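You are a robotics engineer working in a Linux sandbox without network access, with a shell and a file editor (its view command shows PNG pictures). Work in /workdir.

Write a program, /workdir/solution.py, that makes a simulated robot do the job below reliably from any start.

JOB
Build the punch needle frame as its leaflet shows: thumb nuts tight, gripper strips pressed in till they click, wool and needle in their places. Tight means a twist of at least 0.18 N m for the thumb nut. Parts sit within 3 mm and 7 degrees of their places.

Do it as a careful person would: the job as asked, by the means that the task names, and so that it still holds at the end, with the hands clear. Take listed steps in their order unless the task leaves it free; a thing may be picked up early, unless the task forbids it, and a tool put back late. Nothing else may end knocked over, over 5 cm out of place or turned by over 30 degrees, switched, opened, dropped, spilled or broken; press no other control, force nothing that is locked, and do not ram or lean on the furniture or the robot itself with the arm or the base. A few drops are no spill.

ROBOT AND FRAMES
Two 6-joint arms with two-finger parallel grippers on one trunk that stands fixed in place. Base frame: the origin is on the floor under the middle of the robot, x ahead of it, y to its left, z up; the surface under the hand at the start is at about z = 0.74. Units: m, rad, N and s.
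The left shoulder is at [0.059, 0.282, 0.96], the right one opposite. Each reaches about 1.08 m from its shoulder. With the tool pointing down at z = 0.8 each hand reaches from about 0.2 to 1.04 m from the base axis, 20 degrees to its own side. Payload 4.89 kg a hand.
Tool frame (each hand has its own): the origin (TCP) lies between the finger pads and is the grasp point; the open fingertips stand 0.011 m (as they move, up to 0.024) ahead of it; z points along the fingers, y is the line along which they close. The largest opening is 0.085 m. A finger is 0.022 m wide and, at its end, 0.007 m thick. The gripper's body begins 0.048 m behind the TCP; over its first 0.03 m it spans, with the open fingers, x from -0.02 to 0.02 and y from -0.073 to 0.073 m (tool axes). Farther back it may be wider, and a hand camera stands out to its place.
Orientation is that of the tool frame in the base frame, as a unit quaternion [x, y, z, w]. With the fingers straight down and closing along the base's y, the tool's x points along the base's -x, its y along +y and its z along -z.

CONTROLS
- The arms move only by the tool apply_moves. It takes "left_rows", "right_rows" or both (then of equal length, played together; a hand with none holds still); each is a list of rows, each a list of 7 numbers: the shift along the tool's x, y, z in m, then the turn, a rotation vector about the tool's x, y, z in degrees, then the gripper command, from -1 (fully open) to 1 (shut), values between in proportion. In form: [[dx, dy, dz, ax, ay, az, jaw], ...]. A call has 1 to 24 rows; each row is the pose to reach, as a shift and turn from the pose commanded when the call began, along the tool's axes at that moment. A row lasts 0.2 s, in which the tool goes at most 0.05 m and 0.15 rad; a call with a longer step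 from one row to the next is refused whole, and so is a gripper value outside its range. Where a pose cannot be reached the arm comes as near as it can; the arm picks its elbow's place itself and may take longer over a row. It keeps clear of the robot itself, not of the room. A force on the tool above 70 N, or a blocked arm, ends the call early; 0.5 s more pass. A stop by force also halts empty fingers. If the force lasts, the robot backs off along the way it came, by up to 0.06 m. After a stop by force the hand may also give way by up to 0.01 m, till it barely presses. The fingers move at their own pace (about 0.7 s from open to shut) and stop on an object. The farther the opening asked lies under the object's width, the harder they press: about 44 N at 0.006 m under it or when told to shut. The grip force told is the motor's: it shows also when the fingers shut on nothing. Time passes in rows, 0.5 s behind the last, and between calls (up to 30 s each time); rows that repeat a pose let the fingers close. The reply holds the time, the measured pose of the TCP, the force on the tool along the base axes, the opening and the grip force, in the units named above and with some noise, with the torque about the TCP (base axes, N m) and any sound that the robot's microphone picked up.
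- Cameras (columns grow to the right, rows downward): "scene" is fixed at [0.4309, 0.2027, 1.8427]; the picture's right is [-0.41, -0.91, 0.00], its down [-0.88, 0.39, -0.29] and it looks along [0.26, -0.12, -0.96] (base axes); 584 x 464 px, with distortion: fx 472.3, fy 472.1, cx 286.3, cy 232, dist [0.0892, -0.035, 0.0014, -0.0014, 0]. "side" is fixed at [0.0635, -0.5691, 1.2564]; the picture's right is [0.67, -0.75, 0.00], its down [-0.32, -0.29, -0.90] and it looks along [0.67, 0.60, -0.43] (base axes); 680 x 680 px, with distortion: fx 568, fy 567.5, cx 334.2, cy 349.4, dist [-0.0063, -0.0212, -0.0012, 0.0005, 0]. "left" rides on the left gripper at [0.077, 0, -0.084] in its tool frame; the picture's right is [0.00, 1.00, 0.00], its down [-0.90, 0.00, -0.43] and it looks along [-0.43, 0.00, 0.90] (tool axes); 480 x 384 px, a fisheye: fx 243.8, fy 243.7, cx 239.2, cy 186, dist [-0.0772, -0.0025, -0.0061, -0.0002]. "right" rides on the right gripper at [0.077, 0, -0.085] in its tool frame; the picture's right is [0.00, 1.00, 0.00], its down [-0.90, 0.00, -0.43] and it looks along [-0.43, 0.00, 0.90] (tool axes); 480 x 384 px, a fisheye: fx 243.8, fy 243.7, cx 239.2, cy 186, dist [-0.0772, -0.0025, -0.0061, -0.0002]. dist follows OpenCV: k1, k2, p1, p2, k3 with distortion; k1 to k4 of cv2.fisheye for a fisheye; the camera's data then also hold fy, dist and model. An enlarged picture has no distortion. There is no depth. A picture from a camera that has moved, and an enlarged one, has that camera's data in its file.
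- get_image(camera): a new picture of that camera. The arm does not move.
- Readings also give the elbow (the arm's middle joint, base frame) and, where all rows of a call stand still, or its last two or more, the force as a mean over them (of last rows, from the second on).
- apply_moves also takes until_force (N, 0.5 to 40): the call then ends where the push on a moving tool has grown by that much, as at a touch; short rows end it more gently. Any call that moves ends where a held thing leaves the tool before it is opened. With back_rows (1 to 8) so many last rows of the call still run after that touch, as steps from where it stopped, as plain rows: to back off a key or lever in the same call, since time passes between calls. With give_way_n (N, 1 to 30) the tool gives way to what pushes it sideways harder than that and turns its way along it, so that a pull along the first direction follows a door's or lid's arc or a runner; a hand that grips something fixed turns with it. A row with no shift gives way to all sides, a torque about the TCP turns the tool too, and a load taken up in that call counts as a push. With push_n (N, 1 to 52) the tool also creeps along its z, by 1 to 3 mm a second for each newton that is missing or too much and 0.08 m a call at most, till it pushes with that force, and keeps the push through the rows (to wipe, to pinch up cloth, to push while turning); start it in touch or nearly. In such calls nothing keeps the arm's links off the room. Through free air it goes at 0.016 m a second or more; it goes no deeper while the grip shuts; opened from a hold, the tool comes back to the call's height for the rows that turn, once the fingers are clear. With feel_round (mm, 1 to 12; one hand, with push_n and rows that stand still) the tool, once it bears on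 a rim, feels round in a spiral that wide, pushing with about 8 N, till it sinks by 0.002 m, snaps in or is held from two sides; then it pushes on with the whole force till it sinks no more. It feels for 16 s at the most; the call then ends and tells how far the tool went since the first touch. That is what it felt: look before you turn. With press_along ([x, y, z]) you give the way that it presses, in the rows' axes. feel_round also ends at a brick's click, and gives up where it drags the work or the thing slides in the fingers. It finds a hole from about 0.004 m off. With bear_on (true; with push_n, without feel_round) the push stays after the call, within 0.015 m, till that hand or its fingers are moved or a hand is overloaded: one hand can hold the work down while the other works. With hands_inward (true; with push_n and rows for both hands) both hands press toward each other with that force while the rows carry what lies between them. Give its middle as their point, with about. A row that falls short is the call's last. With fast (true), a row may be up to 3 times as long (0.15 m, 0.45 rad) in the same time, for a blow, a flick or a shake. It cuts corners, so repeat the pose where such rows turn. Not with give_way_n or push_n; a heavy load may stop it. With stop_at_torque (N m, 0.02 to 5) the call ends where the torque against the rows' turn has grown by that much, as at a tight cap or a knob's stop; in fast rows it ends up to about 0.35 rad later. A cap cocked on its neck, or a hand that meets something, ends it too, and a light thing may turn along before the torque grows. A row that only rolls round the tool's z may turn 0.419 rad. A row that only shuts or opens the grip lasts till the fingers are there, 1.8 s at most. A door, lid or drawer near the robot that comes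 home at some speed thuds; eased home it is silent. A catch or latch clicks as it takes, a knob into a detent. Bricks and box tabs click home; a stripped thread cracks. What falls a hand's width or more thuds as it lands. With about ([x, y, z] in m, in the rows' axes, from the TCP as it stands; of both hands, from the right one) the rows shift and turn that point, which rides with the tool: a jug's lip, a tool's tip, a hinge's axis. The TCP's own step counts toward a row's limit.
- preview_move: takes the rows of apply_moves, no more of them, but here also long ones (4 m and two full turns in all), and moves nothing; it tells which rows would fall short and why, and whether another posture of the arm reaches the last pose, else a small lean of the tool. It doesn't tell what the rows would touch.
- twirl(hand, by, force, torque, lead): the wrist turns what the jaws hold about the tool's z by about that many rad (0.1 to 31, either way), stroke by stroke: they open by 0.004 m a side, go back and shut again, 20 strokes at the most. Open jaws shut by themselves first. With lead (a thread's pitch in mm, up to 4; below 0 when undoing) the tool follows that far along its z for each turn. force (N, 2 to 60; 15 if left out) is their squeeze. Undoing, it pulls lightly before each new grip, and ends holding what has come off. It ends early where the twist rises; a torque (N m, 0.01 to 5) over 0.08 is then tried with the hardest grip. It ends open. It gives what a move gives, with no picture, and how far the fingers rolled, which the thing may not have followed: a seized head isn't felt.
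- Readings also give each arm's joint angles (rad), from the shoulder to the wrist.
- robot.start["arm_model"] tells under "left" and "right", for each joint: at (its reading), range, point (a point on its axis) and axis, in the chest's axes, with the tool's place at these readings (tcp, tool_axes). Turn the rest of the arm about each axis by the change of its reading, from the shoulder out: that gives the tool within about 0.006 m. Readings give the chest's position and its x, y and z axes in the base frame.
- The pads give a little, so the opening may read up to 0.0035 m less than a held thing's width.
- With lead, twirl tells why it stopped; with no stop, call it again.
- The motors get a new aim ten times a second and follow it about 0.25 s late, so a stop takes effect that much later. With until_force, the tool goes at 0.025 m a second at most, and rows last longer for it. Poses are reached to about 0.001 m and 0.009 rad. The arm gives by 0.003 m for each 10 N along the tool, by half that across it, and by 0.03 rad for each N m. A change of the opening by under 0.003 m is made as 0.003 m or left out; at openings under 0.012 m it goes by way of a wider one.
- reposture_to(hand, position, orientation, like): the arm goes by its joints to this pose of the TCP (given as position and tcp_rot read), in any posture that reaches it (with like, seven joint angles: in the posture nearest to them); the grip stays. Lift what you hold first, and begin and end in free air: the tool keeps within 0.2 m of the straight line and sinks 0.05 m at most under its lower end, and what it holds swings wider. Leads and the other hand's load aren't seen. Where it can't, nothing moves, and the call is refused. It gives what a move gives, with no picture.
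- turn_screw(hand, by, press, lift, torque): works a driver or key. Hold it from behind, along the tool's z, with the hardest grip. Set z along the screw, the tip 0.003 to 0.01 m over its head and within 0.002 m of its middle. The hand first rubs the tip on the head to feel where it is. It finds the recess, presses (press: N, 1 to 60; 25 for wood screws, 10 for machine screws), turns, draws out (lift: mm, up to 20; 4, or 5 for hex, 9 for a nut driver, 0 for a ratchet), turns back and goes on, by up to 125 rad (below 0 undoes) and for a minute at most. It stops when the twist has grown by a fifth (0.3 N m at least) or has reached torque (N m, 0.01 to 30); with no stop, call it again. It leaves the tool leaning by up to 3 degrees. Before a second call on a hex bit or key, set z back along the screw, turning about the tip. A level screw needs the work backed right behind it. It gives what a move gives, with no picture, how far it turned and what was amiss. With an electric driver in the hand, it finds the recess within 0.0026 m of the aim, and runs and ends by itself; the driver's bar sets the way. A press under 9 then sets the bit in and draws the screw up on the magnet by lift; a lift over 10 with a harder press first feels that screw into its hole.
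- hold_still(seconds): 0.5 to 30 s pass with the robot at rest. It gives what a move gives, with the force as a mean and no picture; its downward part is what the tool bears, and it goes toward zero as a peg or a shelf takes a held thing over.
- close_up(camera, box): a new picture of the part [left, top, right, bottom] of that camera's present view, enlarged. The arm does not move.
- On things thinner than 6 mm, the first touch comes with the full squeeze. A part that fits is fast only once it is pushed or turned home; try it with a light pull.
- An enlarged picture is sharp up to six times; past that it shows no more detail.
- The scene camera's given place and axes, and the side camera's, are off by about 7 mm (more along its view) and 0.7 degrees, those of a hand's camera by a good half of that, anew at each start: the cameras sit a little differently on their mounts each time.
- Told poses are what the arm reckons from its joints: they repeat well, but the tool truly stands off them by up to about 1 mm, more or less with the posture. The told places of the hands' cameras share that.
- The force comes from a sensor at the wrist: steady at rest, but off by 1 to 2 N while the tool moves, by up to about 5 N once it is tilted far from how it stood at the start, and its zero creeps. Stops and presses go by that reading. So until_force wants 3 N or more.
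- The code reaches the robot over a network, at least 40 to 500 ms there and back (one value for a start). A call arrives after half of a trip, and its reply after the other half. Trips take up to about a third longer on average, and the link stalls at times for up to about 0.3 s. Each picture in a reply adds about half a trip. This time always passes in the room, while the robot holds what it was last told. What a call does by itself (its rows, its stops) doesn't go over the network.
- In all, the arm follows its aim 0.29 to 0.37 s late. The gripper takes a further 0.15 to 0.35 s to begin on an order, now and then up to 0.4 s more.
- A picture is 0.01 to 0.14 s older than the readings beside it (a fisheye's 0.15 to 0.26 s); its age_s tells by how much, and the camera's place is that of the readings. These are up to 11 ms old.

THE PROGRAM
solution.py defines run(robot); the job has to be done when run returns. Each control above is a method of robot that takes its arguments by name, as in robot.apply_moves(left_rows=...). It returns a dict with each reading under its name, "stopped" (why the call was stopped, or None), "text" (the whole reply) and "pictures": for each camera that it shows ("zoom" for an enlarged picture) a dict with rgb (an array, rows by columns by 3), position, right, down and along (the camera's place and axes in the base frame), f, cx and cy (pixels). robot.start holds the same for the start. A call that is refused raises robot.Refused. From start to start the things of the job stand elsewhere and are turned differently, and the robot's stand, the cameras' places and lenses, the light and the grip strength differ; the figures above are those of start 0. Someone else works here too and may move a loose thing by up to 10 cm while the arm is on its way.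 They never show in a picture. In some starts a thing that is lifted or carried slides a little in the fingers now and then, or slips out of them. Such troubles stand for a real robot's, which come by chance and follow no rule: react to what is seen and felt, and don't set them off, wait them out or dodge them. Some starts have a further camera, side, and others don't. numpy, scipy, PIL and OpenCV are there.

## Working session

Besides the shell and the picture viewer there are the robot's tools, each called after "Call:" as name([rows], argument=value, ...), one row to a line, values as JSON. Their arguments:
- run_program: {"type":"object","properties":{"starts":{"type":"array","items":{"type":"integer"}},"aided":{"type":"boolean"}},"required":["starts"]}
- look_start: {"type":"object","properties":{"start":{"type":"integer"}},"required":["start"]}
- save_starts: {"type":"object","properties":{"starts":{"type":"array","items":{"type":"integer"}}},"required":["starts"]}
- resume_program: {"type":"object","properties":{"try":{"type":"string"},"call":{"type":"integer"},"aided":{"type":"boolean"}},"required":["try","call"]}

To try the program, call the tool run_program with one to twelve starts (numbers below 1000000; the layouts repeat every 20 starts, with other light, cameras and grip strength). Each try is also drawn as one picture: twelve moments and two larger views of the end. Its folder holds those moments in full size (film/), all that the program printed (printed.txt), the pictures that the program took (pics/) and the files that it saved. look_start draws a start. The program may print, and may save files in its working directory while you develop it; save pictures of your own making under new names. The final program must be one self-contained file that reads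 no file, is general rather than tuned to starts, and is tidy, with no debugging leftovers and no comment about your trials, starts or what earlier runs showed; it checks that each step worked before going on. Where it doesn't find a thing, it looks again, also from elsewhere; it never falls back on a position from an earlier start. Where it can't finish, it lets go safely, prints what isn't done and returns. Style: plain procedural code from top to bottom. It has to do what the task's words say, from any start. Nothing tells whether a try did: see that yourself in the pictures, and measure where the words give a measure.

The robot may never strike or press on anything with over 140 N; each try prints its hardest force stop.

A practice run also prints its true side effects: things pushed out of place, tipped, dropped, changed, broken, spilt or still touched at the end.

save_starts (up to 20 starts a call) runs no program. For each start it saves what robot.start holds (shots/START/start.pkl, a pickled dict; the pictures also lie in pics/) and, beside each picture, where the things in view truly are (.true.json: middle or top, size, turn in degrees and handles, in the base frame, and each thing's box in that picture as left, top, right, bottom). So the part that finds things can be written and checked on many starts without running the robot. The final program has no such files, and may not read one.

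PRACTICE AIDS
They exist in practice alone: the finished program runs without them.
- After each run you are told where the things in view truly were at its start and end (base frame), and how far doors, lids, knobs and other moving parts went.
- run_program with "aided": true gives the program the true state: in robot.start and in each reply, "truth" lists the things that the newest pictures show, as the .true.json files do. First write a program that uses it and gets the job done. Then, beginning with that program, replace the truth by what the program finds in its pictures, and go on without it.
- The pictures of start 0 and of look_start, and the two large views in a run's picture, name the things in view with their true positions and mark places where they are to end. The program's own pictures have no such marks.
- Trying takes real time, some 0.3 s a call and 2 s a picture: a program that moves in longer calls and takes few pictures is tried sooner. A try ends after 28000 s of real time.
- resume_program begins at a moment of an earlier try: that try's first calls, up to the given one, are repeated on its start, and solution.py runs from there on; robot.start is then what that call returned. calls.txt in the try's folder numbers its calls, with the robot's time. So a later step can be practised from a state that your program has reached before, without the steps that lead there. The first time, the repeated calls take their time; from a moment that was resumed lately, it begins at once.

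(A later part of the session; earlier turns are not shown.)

```bash
cd /workdir; cat src/p4_job.py
```

```text
# ---------------------------------------------------------------- handling

def close_on(hand, thing, grasp, width):
    """Shuts the fingers on a thing and checks that they hold it."""
    squeeze = 0.0045 if thing["name"] == "wool" else 0.007
    opening = set_jaws(hand, width - squeeze)
    if abs(opening - width) > 0.0038 or readings[hand + "_grip_force"] < 3:
        set_jaws(hand, width + 0.012)
        raise Setback(f"the fingers missed the {thing['name']}")
    thing.update(hand=hand, grip=inv(grasp), width=width, seat=None, stray=False)


def check_grip(hand, thing, in_view=True):
    """Measures how a thing sits in the hand, which it may have slid or swung in. One that need not be
    in view is taken to sit as before, unless it shows."""
    pads = tool[hand] @ pose((0, 0, 0.012))
    before, hull = thing["pose"], put(thing["pose"], thing["kind"]["hull"])
    picture = snap(hand, hull[norm(hull - pads[:3, 3], axis=1) < 0.11], 0.012)
    if not in_view and share_shown(picture, thing) < 0.2:
        return
    starts, fits = [before], []
    if in_view and measure([picture], thing, HELD[:1], pads) < 0.6:
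        starts.append(scan_along(picture, thing, pads))
    for thing["pose"] in starts:
        doubt = 0.06 * len(fits) + 2.5 * apart(thing["pose"], before)[0]
        fits.append((measure([picture], thing, HELD, pads) - doubt, thing["pose"]))
    score, thing["pose"] = max(fits, key=lambda pair: pair[0])
    if score < (0.35 if in_view else 0.55):
        thing["pose"] = before
        if in_view:
            raise Setback(f"the {thing['name']} does not show in the hand")
    thing["grip"] = inv(tool[hand]) @ thing["pose"]


def take_hold(thing, way):
    """Takes a last look, comes down over the thing by feel and grips it."""
    hand, grasp = way["hand"], way["grasp"]
    thing["pose"] = thing["origin"] = way["twin"]
    set_jaws(hand, way["opening"])
    travel(hand, viewpoint(hand, middle_of(thing), 0.19 + 0.3 * thing["kind"]["size"], thing["pose"] @ grasp))
    leeway = (0.003, 0.003, 0.0007, 0.002, 0.002, 0.02 if thing["kind"]["folds"] < 5 else 1e-4)
    try:
        if settle([picture_of(hand, thing)], thing, leeway, (0.003, 0.003, 0, 0, 0, 0), 4) < GOOD:
            raise Setback(f"the {thing['name']} has been moved")
        above = shifted(thing["pose"] @ grasp, 0.045 * UP)
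        travel(hand, above)
        trim(hand, above)
        if feel(hand, -0.045 * UP) > 0.002:
            raise Setback(f"the fingers met something on their way to the {thing['name']}")
        close_on(hand, thing, grasp, way["width"])
    except Setback:
        lose(thing)
        raise


def drag(hand, on_top, shift, force):
    """Slides what lies under the shut fingertips at that pose."""
    set_jaws(hand, 0)
    travel(hand, shifted(on_top, 0.03 * UP))
    trim(hand, shifted(on_top, 0.03 * UP))
    touched = 0.001 < feel(hand, -0.04 * UP, 4) < 0.014
    if touched:
        press(hand, force, 4.6, shift)
    follow(hand, slide(aim[hand], shifted(aim[hand], 0.03 * UP), 0.01))
    if not touched:
        raise Setback("the fingertips did not find what they were to slide")


def make_room(thing):
    """Slides a thing to where the fingers can get around it, or else a tray away from it."""
    if thing["stray"] and thing["quality"] < CLEAR:
        raise Setback(f"what looks like a {thing['name']} cannot be taken")
    way = plan_slide(thing)
    if way:
        drag(*way, 7)
        return move(thing, shifted(thing["pose"], way[2]))
    for holder in named("wide tray", "narrow tray"):
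        way = plan_room(thing, holder)
        if way:
            holder["trouble"] += 1
            drag(*way, 22)
            return check_trays()
    raise Setback(f"there is no way to take the {thing['name']}")


def trim(hand, target, about=None):
    """Takes out most of what the arm has missed of a target pose, caring most for the point about."""
    about = target[:3, 3] if about is None else about
    for turning in (True, False):
        turn = turn_of(target @ inv(tool[hand]))
        turn *= turning * np.interp(norm(turn), (0.004, 0.0041, 0.008, 0.02), (0, 0.4, 0.4, 0.9))
        missed = about - put(tool[hand] @ inv(target), about)
        if norm(missed) > 0.0004 or turn.any():
            missed *= np.interp(norm(missed), (0.0006, 0.0015), (0.6, 1))
            follow(hand, [shifted(turned(aim[hand], turn, about), missed)])


def let_go(hand, opening, away):
    """Opens the fingers and moves the hand away."""
    thing = held_by(hand)
    if thing:
        thing["hand"] = None
    set_jaws(hand, opening)
    follow(hand, slide(aim[hand], shifted(aim[hand], away), 0.012))


def pass_over(giver, thing, grasp, width):
    """Passes a thing to the other hand, which takes it with that grasp."""
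    taker, first, first_width = OTHER[giver], inv(thing["grip"]), thing["width"]
    T = meeting(giver, thing, first, grasp)
    if T is None:
        raise Setback("the hands cannot meet")
    travel(giver, T @ first)
    check_grip(giver, thing)
    set_jaws(taker, width + 0.012)
    target = thing["pose"] @ grasp
    travel(taker, target @ pose((0, 0, -0.06)), alone=False)
    trim(taker, target @ pose((0, 0, -0.06)))
    try:
        if feel(taker, 0.06 * target[:3, 2]) > 0.002:
            raise Setback("the hands met too early")
        close_on(taker, thing, grasp, width)
    except Setback:
        follow(taker, slide(aim[taker], aim[taker] @ pose((0, 0, -0.06)), 0.012))
        raise
    let_go(giver, first_width + 0.012, -0.06 * aim[giver][:3, 2])
    park(giver)
    check_grip(taker, thing)


def check_base(hand, pictures):
    """Measures the base anew; if it is not where it was, looks for it from farther off."""
    base = named("base")[0]
    before = base["pose"] = flat(*base["pose"][:2, 3], TABLE + 0.024, turn_of(base["pose"])[2])
    if settle(pictures, base, (0.002, 0.002, 0.0007, 0.001, 0.001, 0.01), (0.004, 0.004, 0, 0, 0, 0.02), 2) > GOOD:
        return True
    move(base, before)
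    relocate(look(hand, before[:3, 3], 0.45, 0.28), base)
    return False


HOSTS = {"nut": "leg", "wool": "spindle", "long strip": "long rail", "short strip": "short rail"}
ANCHORS = {"leg": [(0, 0, 0.126)], "spindle": [(0, 0, 0.085)],
           "long rail": [(-0.07, 0, 0.02), (0.07, 0, 0.02)], "short rail": [(-0.04, 0, 0.02), (0.04, 0, 0.02)]}


def hosts_of(name, ideal):
    """The mounted parts that a part at this place of the base goes onto."""
    return [t for t in named(HOSTS.get(name)) if t["seat"] is not None
            and (np.abs((inv(ideal) @ t["ideal"])[:2, 3]) < [KINDS[name]["size"] / 2, 0.015]).all()]


def goal_of(name, ideal):
    """Where a part is to be set down: over its place on the base, following the parts that it goes onto."""
    hosts = hosts_of(name, ideal)
    if hosts:
        planned, found = (np.vstack([put(t[key], ANCHORS[t["name"]]) for t in hosts]) for key in ("ideal", "seat"))
        (ax, ay, _), (bx, by, _) = planned[-1] - planned[0], found[-1] - found[0]
        turn = np.arctan2(ax * by - ay * bx, ax * bx + ay * by) * UP
        ideal = shifted(turned(ideal, turn, planned.mean(0)), (found - planned).mean(0) * [1, 1, 0])
    return shifted(named("base")[0]["pose"] @ ideal, PROUD.get(name, 0) * UP)


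def check_host(hand, host):
    """Measures a mounted part that another is to go onto; of a leg, the tip of its stud. False if it is not clear."""
    seen = dict(host, kind=KINDS["stud"]) if host["name"] == "leg" else dict(host)
    picture = picture_of(hand, seen, 0.01 if host["name"] == "leg" else 0.02)
    forget(host)
    if host["name"] == "leg":
        score = settle([picture], seen, SWAYING, (0.002, 0.002, 0, 0, 0, 0), 30, enough=0.9)
    else:
        score = refit([picture], seen, (0.0005, 0.0005, 0.0002, 0.003, 0.003, 0.005), 0.0015)
    things.append(host)
    if score > GOOD:
        host.update(pose=seen["pose"], seat=inv(named("base")[0]["pose"]) @ seen["pose"])
    return score > CLEAR


def take_aim(hand, thing, ideal):
    """From above a place on the base: measures the held thing, the base and the parts there.
    False if the hand had to go away to find the base."""
    check_grip(hand, thing)
    picture = snap(hand, put(named("base")[0]["pose"] @ ideal, grid((-0.14, 0.14), (-0.14, 0.14), [0])), 0)
    if not check_base(hand, [picture]):
        return False
    for host in hosts_of(thing["name"], ideal):
        if not check_host(hand, host) and thing["name"] == "nut":
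            out_of_the_way = shifted(aim[hand], -0.025 * unit(aim[hand][:3, 0] * [1, 1, 0]))
            if posture(hand, out_of_the_way[None])[0] > 0:
                travel(hand, out_of_the_way)
                check_host(hand, host)
    return True


def still_to_go(thing, goal):
    """How far a thing is above the goal, where it is most so."""
    return (put(thing["pose"], thing["kind"]["hull"]) - put(goal, thing["kind"]["hull"]))[:, 2].max()


def work_in(hand, thing, goal):
    """Feels round for the hole under a light push, and pushes on, as long as that gains ground
    and the thing does not swing away in the fingers."""
    before = np.inf
    while not clicked(thing):
        check_grip(hand, thing, in_view=False)
        if not 0.0025 < still_to_go(thing, goal) < before - 0.002 or apart(thing["pose"], goal)[1] > 0.2:
            break
        before = still_to_go(thing, goal)
        press(hand, 10, 1, feel_round=3)
        feel(hand, -max(still_to_go(thing, goal) + 0.004, 0.001) * UP)


def tap_on(hand, nut, goal, spread):
    """Taps a nut on the tip of its stud, each time where it is likeliest to fit, until it slips on to the thread.
    The heights at which it touches tell how far it was misjudged along the line of sight."""
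    sight, first = middle_of(nut) - (tool[hand] @ LENS)[:3, 3], (nut["pose"] - goal)[2, 3]
    sight = sight / sight[2]
    likeliest = np.clip(sight * (first - 0.0075), -0.002, 0.002) * [1, 1, 0]
    spots = grid(*[np.arange(-25, 26) * 0.0002] * 2, [0])
    odds = np.exp(-0.5 * (norm(spots - likeliest, axis=1) / spread) ** 2)
    for _ in range(16):
        *missed, height = (nut["pose"] - goal)[:3, 3]
        if height < max(0.0025, first - 0.0055):
            nut["pose"] = shifted(nut["pose"], sight * (0.0005 - height))
            nut["grip"] = inv(tool[hand]) @ nut["pose"]
            return
        odds *= 1 - 0.9 * np.exp(-0.5 * (norm(spots[:, :2] - missed, axis=1) / 0.0006) ** 2)
        lifted = shifted(aim[hand], 0.0025 * UP)
        follow(hand, [lifted, shifted(lifted, spots[odds.argmax()] - [*missed, 0])])
        feel(hand, -(height + 0.008) * UP)


def lower(hand, thing, goal, depth):
    """Lowers a held thing into or onto the goal by feel. Returns the opening to let go with,
    and whether the thing was felt to go all the way."""
    ideal = inv(named("base")[0]["pose"]) @ goal if thing["ideal"] is None else thing["ideal"]
    onto_stud = thing["name"] == "nut" and depth == DEPTHS["nut"]
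    for attempt, aside in enumerate((0, 0) if onto_stud else (0, 0.002, -0.002, 0.004, -0.004), 1):
        as_held = [np.array([inv(thing["grip"])]), [thing["width"]], None]
        costs, choices = rate_grasps(hand, thing, goal, hover(depth), as_held)
        if costs[0] == np.inf:
            raise Setback(f"the {thing['name']} cannot be put there as it is held")
        goal, opening = choices[0]
        ideal = min(twins(thing, ideal), key=lambda T: apart(named("base")[0]["pose"] @ T, goal)[1])
        travel(hand, shifted(goal, hover(depth) * UP) @ inv(thing["grip"]))
        if floor_at(goal[None, :3, 3])[0] > TABLE + 0.02:
            found = take_aim(hand, thing, ideal)
            goal = goal_of(thing["name"], ideal)
            if not found:
                continue
        entry = shifted(goal, (depth + 0.004) * UP + aside * unit(aim[hand][:3, 0] * [1, 1, 0])) @ inv(thing["grip"])
        follow(hand, slide(aim[hand], entry, 0.008))
        trim(hand, entry, goal[:3, 3])
        feel(hand, -(depth + 0.01) * UP)
        if onto_stud:
            tap_on(hand, thing, goal, 0.0012 * attempt)
        else:
            work_in(hand, thing, goal)
        left = still_to_go(thing, goal)
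        if clicked(thing) or left < depth / 2 or not rise(hand, depth + 0.012 - (thing["pose"] - goal)[2, 3]):
            return opening, abs(left) < 0.0025
    raise Setback(f"the {thing['name']} does not go in")


def misplacement(thing, ideal):
    """How far a thing is from its place on the base: at its middle, in height at its ends, and in angle."""
    place, kind = named("base")[0]["pose"] @ ideal, thing["kind"]
    place = min(twins(thing, place), key=lambda T: apart(thing["pose"], T)[1])
    askew = apart(thing["pose"], place)[1] if kind["folds"] < 5 else np.arccos(np.clip(thing["pose"][2, 2], -1, 1))
    height = np.abs(put(thing["pose"], kind["hull"]) - put(place, kind["hull"]))[:, 2].max()
    return norm((middle_of(thing) - put(place, kind["middle"]))[:2]), height, askew


def confirm(hand, thing, felt):
    """Looks whether a part that was let go sits in its place; more sharply unless it was felt to."""
    pictures = two_views(hand, thing, 0.07)
    if not check_base(hand, pictures):
        raise Setback("the base did not show where it was")
    thing["pose"] = shifted(goal_of(thing["name"], thing["ideal"]), -PROUD.get(thing["name"], 0) * UP)
    score = measure(pictures, thing, LYING[:1 if felt else None])
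    off, high, askew = misplacement(thing, thing["ideal"])
    if score < GOOD or off > 0.0045 or high > 0.0026 or askew > 0.1:
        raise Setback(f"the {thing['name']} does not sit in its place")


def count_in(thing):
    """Counts a part as mounted; a rail keeps the place that it was seen to have."""
    base, ideal = named("base")[0], thing["ideal"]
    seen = inv(base["pose"]) @ thing["pose"]
    thing["seat"] = flat(*seen[:2, 3], ideal[2, 3], turn_of(seen)[2]) if "rail" in thing["name"] else ideal
    move(base, base["pose"])


def carry(thing, way):
    """Carries a thing as planned and lowers it; returns the hand that holds it, and what lower returns."""
    take_hold(thing, way)
    if not rise(way["hand"], 0.05):
        let_go(way["hand"], way["opening"], 0.04 * UP)
        raise Setback(f"the {thing['name']} is stuck")
    check_grip(way["hand"], thing)
    if way["second"]:
        pass_over(way["hand"], thing, *way["second"])
    return thing["hand"], *lower(thing["hand"], thing, way["goal"], way["depth"])


def set_down(hand, thing):
    """Puts a held thing back, or on a free place; failing that, sets it down there just as it is held."""
    thing["ideal"], places = None, list(itertools.islice(resting_places(thing), 8))
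    for place, depth in [(thing["origin"], max(DEPTHS[thing["name"]], SETTING_DOWN)), *places]:
        with suppress(Setback):
            if held_by(hand):
                return let_go(hand, lower(hand, thing, place, depth)[0], 0.04 * UP)
    for place, _ in places[::-1]:
        with suppress(Setback):
            if held_by(hand):
                travel(hand, shifted(aim[hand], place[:3, 3] + 0.1 * UP - middle_of(thing)))
                break
    if held_by(hand):
        feel(hand, (TABLE - middle_of(thing)[2]) * UP)
        lose(thing)
        let_go(hand, thing["width"] + 0.012, 0.03 * UP)


def regroup():
    """After a setback: lifts the hands, sees whether the base or a tray has moved, and empties the hands."""
    for hand in HANDS:
        with suppress(Setback):
            if tool[hand][2, 3] < 0.89:
                rise(hand, 0.91 - tool[hand][2, 3])
    with suppress(Setback):
        hand = "right" if held_by("left") else "left"
        check_base(hand, [look(hand, named("base")[0]["pose"][:3, 3], 0.42, 0.22)])
    check_trays()
    for hand in HANDS:
        if held_by(hand):
            with suppress(Setback):
                set_down(hand, held_by(hand))


PITCH = 0.001
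FLAT = np.pi / 6  # from one flat of a nut to the next
TWIST = 0.3  # N m; a nut counts as tight from 0.18 on


def swing(hand, nut, to_sink):
    """How far back and how far on (clockwise from above) the hand can swing about a nut's axis."""
    packed, balls = obstacles(nut), gripper_balls(nut["width"] + 0.008)
    ends = []
    for way in (-1, 1):
        angles = way * np.arange(37) * np.pi / 36
        poses = np.array([shifted(turned(aim[hand], -a * UP, middle_of(nut)), -to_sink * UP) for a in angles])
        spare, roll, _, joints = posture(hand, poses)
        free = (spare > 0) & (np.abs(np.diff(roll, prepend=roll[0])) < 1) & (arm_clearance(packed, joints) > 0.01)
        free &= [clearance(packed, T, balls, 0.001) > 0 for T in poses]
        ends.append(angles[max(np.argmin(np.r_[free, False]) - 1, 0)])
    return ends


def load_on(hand, point):
    """The upward force on a hand, and the torque about the upright through a point."""
    force, torque = readings[hand + "_contact_force"], readings[hand + "_wrist_torque"]
    return np.array([force[2], torque[2] + np.cross(tool[hand][:3, 3] - point, force)[2]])


def tighten(hand, nut):
    """Turns a held nut down its stud stroke by stroke, at last step by step until the twist is well over what is asked.
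    The hand follows the nut down, but keeps its fingertips off the rail, where they would rub."""
    start, axis, seat = aim[hand], middle_of(nut), named("base")[0]["pose"] @ nut["ideal"]
    fingertips = put(start, gripper_balls(nut["width"])[:, :3])[:, 2].min() - 0.0008
    to_sink = min(max(nut["pose"][2, 3], seat[2, 3]), fingertips - 0.003) - seat[2, 3]
    back, on = swing(hand, nut, to_sink)
    nut["hand"], angle, turns, snug = None, 0.0, 0.0, False

    def at(a):
        return shifted(turned(start, -a * UP, axis), -min(turns * PITCH, to_sink) * UP)

    while turns < 12 and on - back > FLAT:
        flats = int((angle - max(back, min(on, np.pi / 2) - np.pi)) / FLAT + 1e-6)
        jaws[hand] = nut["width"] + 0.008
        follow(hand, [aim[hand]] + [at(a) for a in np.linspace(angle, angle - flats * FLAT, 4 * flats + 1)])
        angle, idle = angle - flats * FLAT, load_on(hand, axis)
        jaws[hand] = nut["width"] - 0.007
        if snug:
            for angle in np.arange(angle, min(on, angle + 1), 0.07):
                follow(hand, [at(angle)])
                push, twist = load_on(hand, axis) - idle
                if twist > TWIST and push < 8 and holds(hand, nut):
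                    nut["pose"] = shifted(nut["pose"], -to_sink * UP)
                    return
            turns, snug = turns + 0.15, False
            continue
        end = min(on, angle + np.pi)
        poses = [aim[hand]] + [at(a) for a in np.linspace(angle, end, int((end - angle) / 0.144) + 2)[1:]]
        stopped = steer(hand, poses, stop_at_torque=0.14)
        aim[hand], snug = tool[hand] if stopped else poses[-1], bool(stopped)
        swung = (1 - turn_of(aim[hand] @ inv(at(angle)))[2]) % (2 * np.pi) - 1
        angle, turns = angle + swung, turns + max(swung / (2 * np.pi), 0.1)
        if not holds(hand, nut) or stopped and "torque" not in stopped:
            break
    let_go(hand, nut["width"] + 0.012, 0.04 * UP)
    raise Setback("the nut does not draw tight")


def click_in(strip):
    """Presses on a strip with the shut fingers, harder and harder, until it is heard to click."""
    for along in (0, 0.3, -0.3):
        way = not clicked(strip) and finger_on(strip, alongs=[along], asides=[0])
        if not way:
            continue
        hand, above = way[0], shifted(way[1], 0.022 * UP)
        set_jaws(hand, 0)
        travel(hand, above)
        trim(hand, above)
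        sits = abs(feel(hand, -0.026 * UP) - 0.0055) < 0.0035
        for force in (22, 36, 50):
            if sits and not clicked(strip):
                press(hand, force, 2)
        follow(hand, slide(aim[hand], shifted(aim[hand], 0.03 * UP), 0.01))
        if not sits:
            break
    if not clicked(strip):
        raise Setback(f"the {strip['name']} does not click in")


# ---------------------------------------------------------------- the job

# The leaflet's steps, each with its parts and their poses on the base; within a step the order is free.
STEPS = [[("spindle", flat(0.135, 0.06, -0.019))] + [("leg", flat(x, y, -0.018)) for x, y in np.array(CORNERS) / 1000],
         [("long rail", flat(-0.032, y, 0.0745)) for y in (0.085, -0.085)],
         [("short rail", flat(x, 0, 0.0745, np.pi / 2)) for x in (0.083, -0.147)],
         [("nut", flat(x, y, 0.0945)) for x, y in np.array(CORNERS) / 1000],
         [("long strip", flat(-0.032, y, 0.0885)) for y in (0.085, -0.085)]
         + [("short strip", flat(x, 0, 0.0885, np.pi / 2)) for x in (-0.147, 0.083)]
         + [("wool", flat(0.135, 0.06, 0)), ("needle", flat(0.135, -0.06, -0.014))]]
TRIES = 10


def find_again(part, goal):
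    """Looks for a lost part where it came from or was to go, if it was lost there, and else nearby."""
    for T in (part["origin"], goal):
        if part["hand"] and norm((T - part["pose"])[:2, 3]) < 0.02 and examine(add(part["name"], T)):
            return things[-1]
    return hunt(part["name"], middle_of(part), False)


def choose(name, goal):
    """Finds and measures a loose part for the goal: one that was lost or is under way, else the nearest
    that gave least trouble."""
    def rank(thing):
        distance = norm(middle_of(thing)[:2] - goal[:2, 3])
        return distance > 0.01, thing["trouble"], distance

    while lost:
        part = lost.pop()
        found = find_again(part, goal)
        if found and part["stray"] and norm(middle_of(found) - middle_of(part)) < 0.01:
            found["trouble"] = part["trouble"]
        elif found and found["name"] == name:
            return found
    for thing in sorted([t for t in named(name) if t["seat"] is None], key=rank):
        thing["trouble"] += 1
        in_doubt = thing["stray"] and thing["trouble"] == 2
        found = in_doubt and hunt(name, middle_of(thing), True) or examine(thing)
        if not found:
            check_trays()
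            found = hunt(name, middle_of(thing), False)
        if found:
            return found
    found = hunt(name, goal[:3, 3], True) or examine(add(name, goal))
    if not found:
        raise Setback(f"no {name} was found")
    return found


def bring_nearer(thing, way):
    """Takes a thing that cannot go straight to its place to a resting place, or else slides it."""
    thing["ideal"] = None
    if way:
        hand, opening, _ = carry(thing, way)
        let_go(hand, opening, 0.04 * UP)
    else:
        make_room(thing)
    thing["trouble"] = -1


def advance(name, ideal):
    """Brings one such part a step nearer to its place on the base; True once it is there."""
    goal = goal_of(name, ideal)
    thing = choose(name, goal)
    off, high, askew = misplacement(thing, ideal)
    hand, opening, felt, thing["ideal"] = nearer_hand(goal[:3, 3]), None, False, ideal
    if (off > 0.004 or high > PROUD.get(name, 0) + 0.002 or askew > 0.1) and not (clicked(thing) and off < 0.01):
        way = plan(thing, goal)
        if not way or way["goal"] is not goal:
            bring_nearer(thing, way)
            return False
        hand, opening, felt = carry(thing, way)
    elif name == "nut":
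        way = route(thing, thing["pose"], 0)
        if not way:
            raise Setback("there is no way to turn the nut")
        take_hold(thing, way)
        hand, opening = way["hand"], way["opening"]
    if name == "nut":
        tighten(hand, thing)
    if opening:
        let_go(hand, opening, (0.07 if name == "wool" else 0.04) * UP)
    thing["ideal"] = min(twins(thing, ideal), key=lambda T: apart(named("base")[0]["pose"] @ T, thing["pose"])[1])
    if "strip" in name:
        click_in(thing)
    else:
        confirm(hand, thing, felt)
    count_in(thing)
    return True


def missing(parts):
    """Those of the parts that are not mounted yet."""
    return [(name, ideal) for name, ideal in parts
            if not any(t["seat"] is not None and apart(t["ideal"], ideal)[0] < 0.003 for t in named(name))]


def do_step(parts):
    """Mounts the parts of a step, coming back later to one that gives trouble."""
    queue = [(name, ideal, 1) for name, ideal in missing(parts)]
    while queue:
        name, ideal, tries = queue.pop(0)
        try:
            if advance(name, ideal):
                link["overview"] = overview()
                continue
            turn = 0
        except (Setback, ValueError) as setback:
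            print(f"Setback: {setback}.")
            regroup()
            turn = len(queue) if tries > 2 else 0
        if tries < TRIES:
            queue.insert(turn, (name, ideal, tries + 1))


def prepare(robot):
    """Clears the view, and finds the base, the trays and the parts."""
    link.update(robot=robot, cameras=robot.start["pictures"])
    note(robot.start)
    for hand in HANDS:
        aim[hand], jaws[hand] = tool[hand], readings[hand + "_opening"]
    for hand in HANDS:
        park(hand)
        set_jaws(hand, 0.02)
    base = find_base()
    with suppress(Setback):
        find_leaflet(base)
    survey(base)
    link["overview"] = overview()


def run(robot):
    """Builds the frame step by step, and tells what is left undone."""
    try:
        prepare(robot)
        for parts in STEPS:
            do_step(parts)
            if missing(parts):
                break
    except Setback as setback:
        print(f"Giving up: {setback}.")
    for hand in HANDS:
        with suppress(Setback):
            park(hand)
    left = [name for parts in STEPS for name, _ in missing(parts)]
    print("Not mounted: " + ", ".join(left) + "." if left else "The frame is built.")
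```

```bash
cd /workdir; cat src/p1_arm.py
```

```text
# ---------------------------------------------------------------- the arms

HANDS = {"left": 1, "right": -1}
OTHER = {"left": "right", "right": "left"}
DOWN = pose(turn=(0, np.pi, 0))
COMPASS = np.arange(8) * np.pi / 4
LEANS = [(0, 0, 0)] + [(size * np.cos(a), size * np.sin(a), 0) for size in (0.2, 0.4, 0.6) for a in COMPASS]
WIDEST = 0.085
GIVE = 0.00045  # how far the arm yields to each newton

link, readings = {}, {}  # the robot, its cameras' data and the kept overview; its latest readings
tool, aim, jaws = {}, {}, {}  # for each hand: the measured pose, the commanded pose and the commanded opening
clicks = []  # where the hands were when a click was heard


def note(reply):
    """Takes in the readings of a reply; held things move with their hands."""
    readings.update(reply)
    for hand in HANDS:
        turn = Rotation.from_quat(readings[hand + "_tcp_rot"]).as_rotvec()
        tool[hand] = pose(readings[hand + "_position"], turn)
        if "snap" in str(reply.get("heard")):
            clicks.append(tool[hand][:3, 3])
    for thing in things:
        if thing["hand"]:
            thing["pose"] = tool[thing["hand"]] @ thing["grip"]
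    return reply


def clicked(thing):
    """Whether it is a strip, and a click has been heard while a hand worked there."""
    return "strip" in thing["name"] and any(norm(click - middle_of(thing)) < 0.075 for click in clicks)


def call(control, **arguments):
    """Works one of the robot's controls."""
    try:
        return note(getattr(link["robot"], control)(**arguments))
    except link["robot"].Refused as refusal:
        raise Setback(f"{control} was refused: {refusal}")


def posture(hand, poses):
    """For tool poses: the reach to spare, the last joint's angle, the arm's heading, and points
    along wrist and forearm. The spare reach is negative where a joint would near its limit."""
    side, z = HANDS[hand], poses[:, :3, 2]
    shoulder = np.array([0.06, 0.42 * side, 0.96])
    wrist = poses[:, :3, 3] - 0.242 * z
    out = wrist - shoulder
    radius = norm(out[:, :2], axis=1)
    heading = np.arctan2(out[:, 1], out[:, 0]) + side * np.arcsin(0.1336 / np.maximum(radius, 0.14))
    across = np.c_[-np.sin(heading), np.cos(heading), 0 * heading]
    ahead = unit(np.cross(z, across))
    knuckle = wrist - 0.0997 * ahead
    forearm = knuckle + 0.1336 * side * across
    stretch = norm(forearm - shoulder, axis=1)
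    roll = np.arctan2(-(poses[:, :3, 0] * np.cross(z, ahead)).sum(1), -(poses[:, :3, 0] * ahead).sum(1))
    sound = ((np.abs(roll) < 2.95) & (np.abs((z * across).sum(1)) < 0.93) & (stretch > 0.27)
             & (radius > 0.25) & (np.abs(heading) < 1.7) & (ahead[:, 2] > -0.9))
    joints = np.stack([wrist + 0.08 * z, wrist, knuckle, forearm], 1)
    return np.where(sound, 0.8155 - stretch, -1), roll, heading, joints


def fingertip(opening):
    """How far the fingertips stand ahead of the TCP."""
    return 0.011 + 0.935 * (np.sqrt(0.05715 ** 2 - (opening / 2 - 0.0049) ** 2) - 0.043)


def gripper(opening):
    """The gripper's blocks in the tool frame: fingertips, fingers, knuckles, then palm, body and camera."""
    gap, tip = opening * 500, fingertip(opening) * 1000
    pairs = [(22, 7, tip - 6, tip, gap + 3.5), (22, 13, tip - 40, tip - 6, gap + 6.5),
             (39, 30, tip - 58, tip - 38, gap + 16), (39, 50, -90, tip - 58, 40 + gap / 5)]
    return np.array([box(*pair[:4], y=side * pair[4]) for pair in pairs for side in (-1, 1)]
                    + [box(40, 50, -70, -48), box(60, 75, -100, -62), rod(80, -170, -100),
                       box(34, 30, -115, -75, 83), box(50, 40, -125, -105, 50), box(24, 40, -120, -75, -48)])


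@lru_cache
def balls_at(opening):
    spacings = [0.005] * 2 + [0.008] * 2 + [0.018] * 4 + [0.008] + [0.024] * 5
    radii = [0.0008] * 2 + [0.0025] * 2 + [0.009] * 4 + [0.004] + [0.012] * 5
    shells = map(shell, gripper(opening), spacings, radii)
    return np.vstack([np.c_[points, np.full(len(points), radius)] for points, radius in zip(shells, radii)])


def gripper_balls(opening):
    """The gripper as balls in the tool frame: rows of x, y, z and radius."""
    return balls_at(round(opening * 2000) / 2000)


def clearance(packed, T, balls, enough):
    """The least gap between balls that ride at pose T and the blocks, up to enough."""
    points, least = put(T, balls[:, :3]), enough
    middle = points.mean(0)
    packed = near(packed, middle, (norm(points - middle, axis=1) + balls[:, 3]).max() + enough)
    if len(packed[0]):
        least = min(least, (distances(packed, points) - balls[:, 3]).min())
    return least


def arm_clearance(packed, joints):
    """For each posture: the gap between the arm and the blocks."""
    return distances(packed, joints.reshape(-1, 3)).min(0).reshape(len(joints), -1).min(1) - 0.06


def hand_balls(hand):
    """The hand as it is now, with what it holds."""
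    balls, load = gripper_balls(readings[hand + "_opening"]), held_by(hand)
    if load:
        points = put(load["grip"], load["kind"]["hull"])
        balls = np.vstack([balls, np.c_[points, np.full(len(points), 0.002)]])
    return balls


def slide(start, end, step):
    """Poses along a straight line and the shortest turn."""
    turn, shift = turn_of(end @ inv(start)), end[:3, 3] - start[:3, 3]
    count = int(max(norm(shift) / step, norm(turn) / 0.1)) + 1
    return [shifted(turned(start, turn * k / count, start[:3, 3]), shift * k / count) for k in range(1, count + 1)]


def glide(hand, start, end, step):
    """Poses along a straight line, turning the way round that keeps the wrist within its range."""
    _, roll, heading, _ = posture(hand, np.array([start, end]))
    ends = []
    for T in (start, end):
        lean = unit(np.cross(-UP, T[:3, 2])) * np.arccos(np.clip(-T[2, 2], -1, 1))
        level = pose(turn=-lean) @ T @ DOWN
        ends.append(np.r_[T[:3, 3], lean, np.arctan2(level[1, 0], level[0, 0])])
    change = ends[1] - ends[0]
    change[6] += 2 * np.pi * round((np.diff(heading - roll)[0] - change[6]) / (2 * np.pi))
    count = int(max(norm(change[:3]) / step, (norm(change[3:6]) + abs(change[6])) / 0.135)) + 1
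    steps = [ends[0] + change * k / count for k in range(1, count + 1)]
    return [pose(s[:3], s[3:6]) @ flat(0, 0, 0, s[6]) @ DOWN for s in steps]


def rows(hand, poses):
    """The rows of apply_moves that lead through the poses."""
    steps = inv(aim[hand]) @ np.array(poses)
    jaw = np.full(len(steps), np.clip(1 - 2 * jaws[hand] / WIDEST, -1, 1))
    return {hand + "_rows": np.c_[steps[:, :3, 3], np.degrees(turn_of(steps)), jaw].tolist()}


def apart(a, b):
    """The distance and the angle between two poses."""
    return norm(a[:3, 3] - b[:3, 3]), norm(turn_of(a @ inv(b)))


def holds(hand, thing):
    return readings[hand + "_opening"] > thing["width"] - 0.0055 and readings[hand + "_grip_force"] > 3


def steer(hand, poses, **options):
    """Sends the hand through the poses and checks its load; returns why it was stopped, if it was."""
    stopped, load = call("apply_moves", **rows(hand, poses), **options)["stopped"], held_by(hand)
    if load and not holds(hand, load):
        aim[hand] = tool[hand]
        set_jaws(hand, jaws[hand])  # a stop by force may merely have halted the fingers
    if load and not holds(hand, load):
        lose(load)
        raise Setback(f"the {load['name']} has slipped out")
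    return stopped


def follow(hand, poses):
    """Moves through free air and comes to rest."""
    poses = list(poses) + [poses[-1]]
    for first in range(0, len(poses), 22):
        stretch = poses[first:first + 22]
        stopped = steer(hand, stretch)
        aim[hand] = stretch[-1]
        off, askew = apart(aim[hand], tool[hand])
        if stopped or (off > 0.0015 or askew > 0.015) and norm(readings[hand + "_contact_force"]) < 4:
            aim[hand] = tool[hand]
        if stopped or off > 0.015 or askew > 0.1:
            raise Setback(f"the {hand} hand did not get through: {stopped or 'it fell short'}")


def feel(hand, shift, force=5.0, step=0.005):
    """Moves in a straight line until something is touched; returns the length that was left."""
    start, way = aim[hand], unit(shift)
    poses = slide(start, shifted(start, shift), max(step, norm(shift) / 23))
    if not steer(hand, poses, until_force=force):
        aim[hand] = poses[-1]
        return 0.0
    gone = (tool[hand] - start)[:3, 3] @ way
    aim[hand] = shifted(start, gone * way)
    return max(norm(shift) - gone, 1e-4)


def rise(hand, height):
    """Lifts the hand by feel; False if something holds it down."""
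    return feel(hand, height * UP, 8) == 0


def press(hand, force, seconds, shift=(0, 0, 0), **options):
    """Presses straight down with that force, moving by shift meanwhile, then eases off."""
    shares = np.clip(np.linspace(-0.4, 1, round(seconds * 5)), 0, 1)
    poses = [shifted(aim[hand], share * np.array(shift)) for share in shares]
    stopped = steer(hand, poses, push_n=force, press_along=(-aim[hand][2, :3]).tolist(), **options)
    bearing = shifted(aim[hand], (tool[hand] - aim[hand])[:3, 3])
    aim[hand] = bearing
    if not stopped:
        aim[hand] = shifted(bearing, -GIVE * readings[hand + "_contact_force"][2] * UP)
        follow(hand, [bearing])


def set_jaws(hand, opening):
    """Opens or shuts the fingers; returns the opening that they reach."""
    jaws[hand] = opening
    if call("apply_moves", **rows(hand, [aim[hand]] * 2))["stopped"]:
        aim[hand] = tool[hand]
    return readings[hand + "_opening"]


def ways_to(hand, goal):
    """Ways to the goal that rise, cross and sink again: the lowest first."""
    start, step = aim[hand], 0.022 if held_by(hand) else 0.04
    shoulder = np.array([0.06, 0.42 * HANDS[hand], 0.96])
    for height in np.arange(min(start[2, 3], goal[2, 3]), 1.25, 0.02):
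        for inward in (0, 0.03, 0.08):
            tops = []
            for T in (start, goal):
                rise = max(height - T[2, 3], 0)
                back = unit((shoulder - T[:3, 3]) * [1, 1, 0]) * min(inward, rise)
                tops.append(shifted(T, rise * UP + back))
            yield slide(start, tops[0], 0.75 * step), glide(hand, *tops, step), slide(tops[1], goal, 0.75 * step)


def hand_bodies(hand):
    """The hand and what it holds, as blocks with their poses."""
    loads = [(t["kind"]["solids"], t["pose"]) for t in things if t["hand"] == hand]
    return [(gripper(readings[hand + "_opening"]), tool[hand])] + loads


def travel(hand, goal, alone=True):
    """Takes the hand, with its load, to the goal by a way that is clear and within reach."""
    if alone:
        park(OTHER[hand])
    packed, balls = obstacles(more=hand_bodies(OTHER[hand])), hand_balls(hand)
    at_ends = [clearance(packed, T, balls, 0.012) - 0.002 for T in (aim[hand], goal)]
    for up, across, down in ways_to(hand, goal):
        way = np.array([aim[hand], *up, *across, *down])
        spare, roll, _, joints = posture(hand, way)
        if spare.min() < min(spare[0], 0) or np.abs(np.diff(roll)).max() > 1:
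            continue
        if arm_clearance(packed, joints).min() < 0:
            continue
        stages = (([up[-1], *across], 0.012), ([aim[hand], *up], at_ends[0]), ([across[-1], *down], at_ends[1]))
        if all(clearance(packed, T, balls, needed) >= needed for poses, needed in stages
               for a, b in zip(poses, poses[1:]) for T in slide(a, b, 0.014)):
            moving = [b for a, b in zip(way, way[1:]) if sum(apart(a, b)) > 1e-6]
            return follow(hand, moving or [goal])
    raise Setback(f"the {hand} hand has no clear way")


def park(hand):
    """Takes a hand out of the way, to its own side."""
    resting = flat(0.38, 0.56 * HANDS[hand], 1.1) @ DOWN
    if apart(aim[hand], resting)[0] > 0.02:
        travel(hand, resting, alone=False)
```

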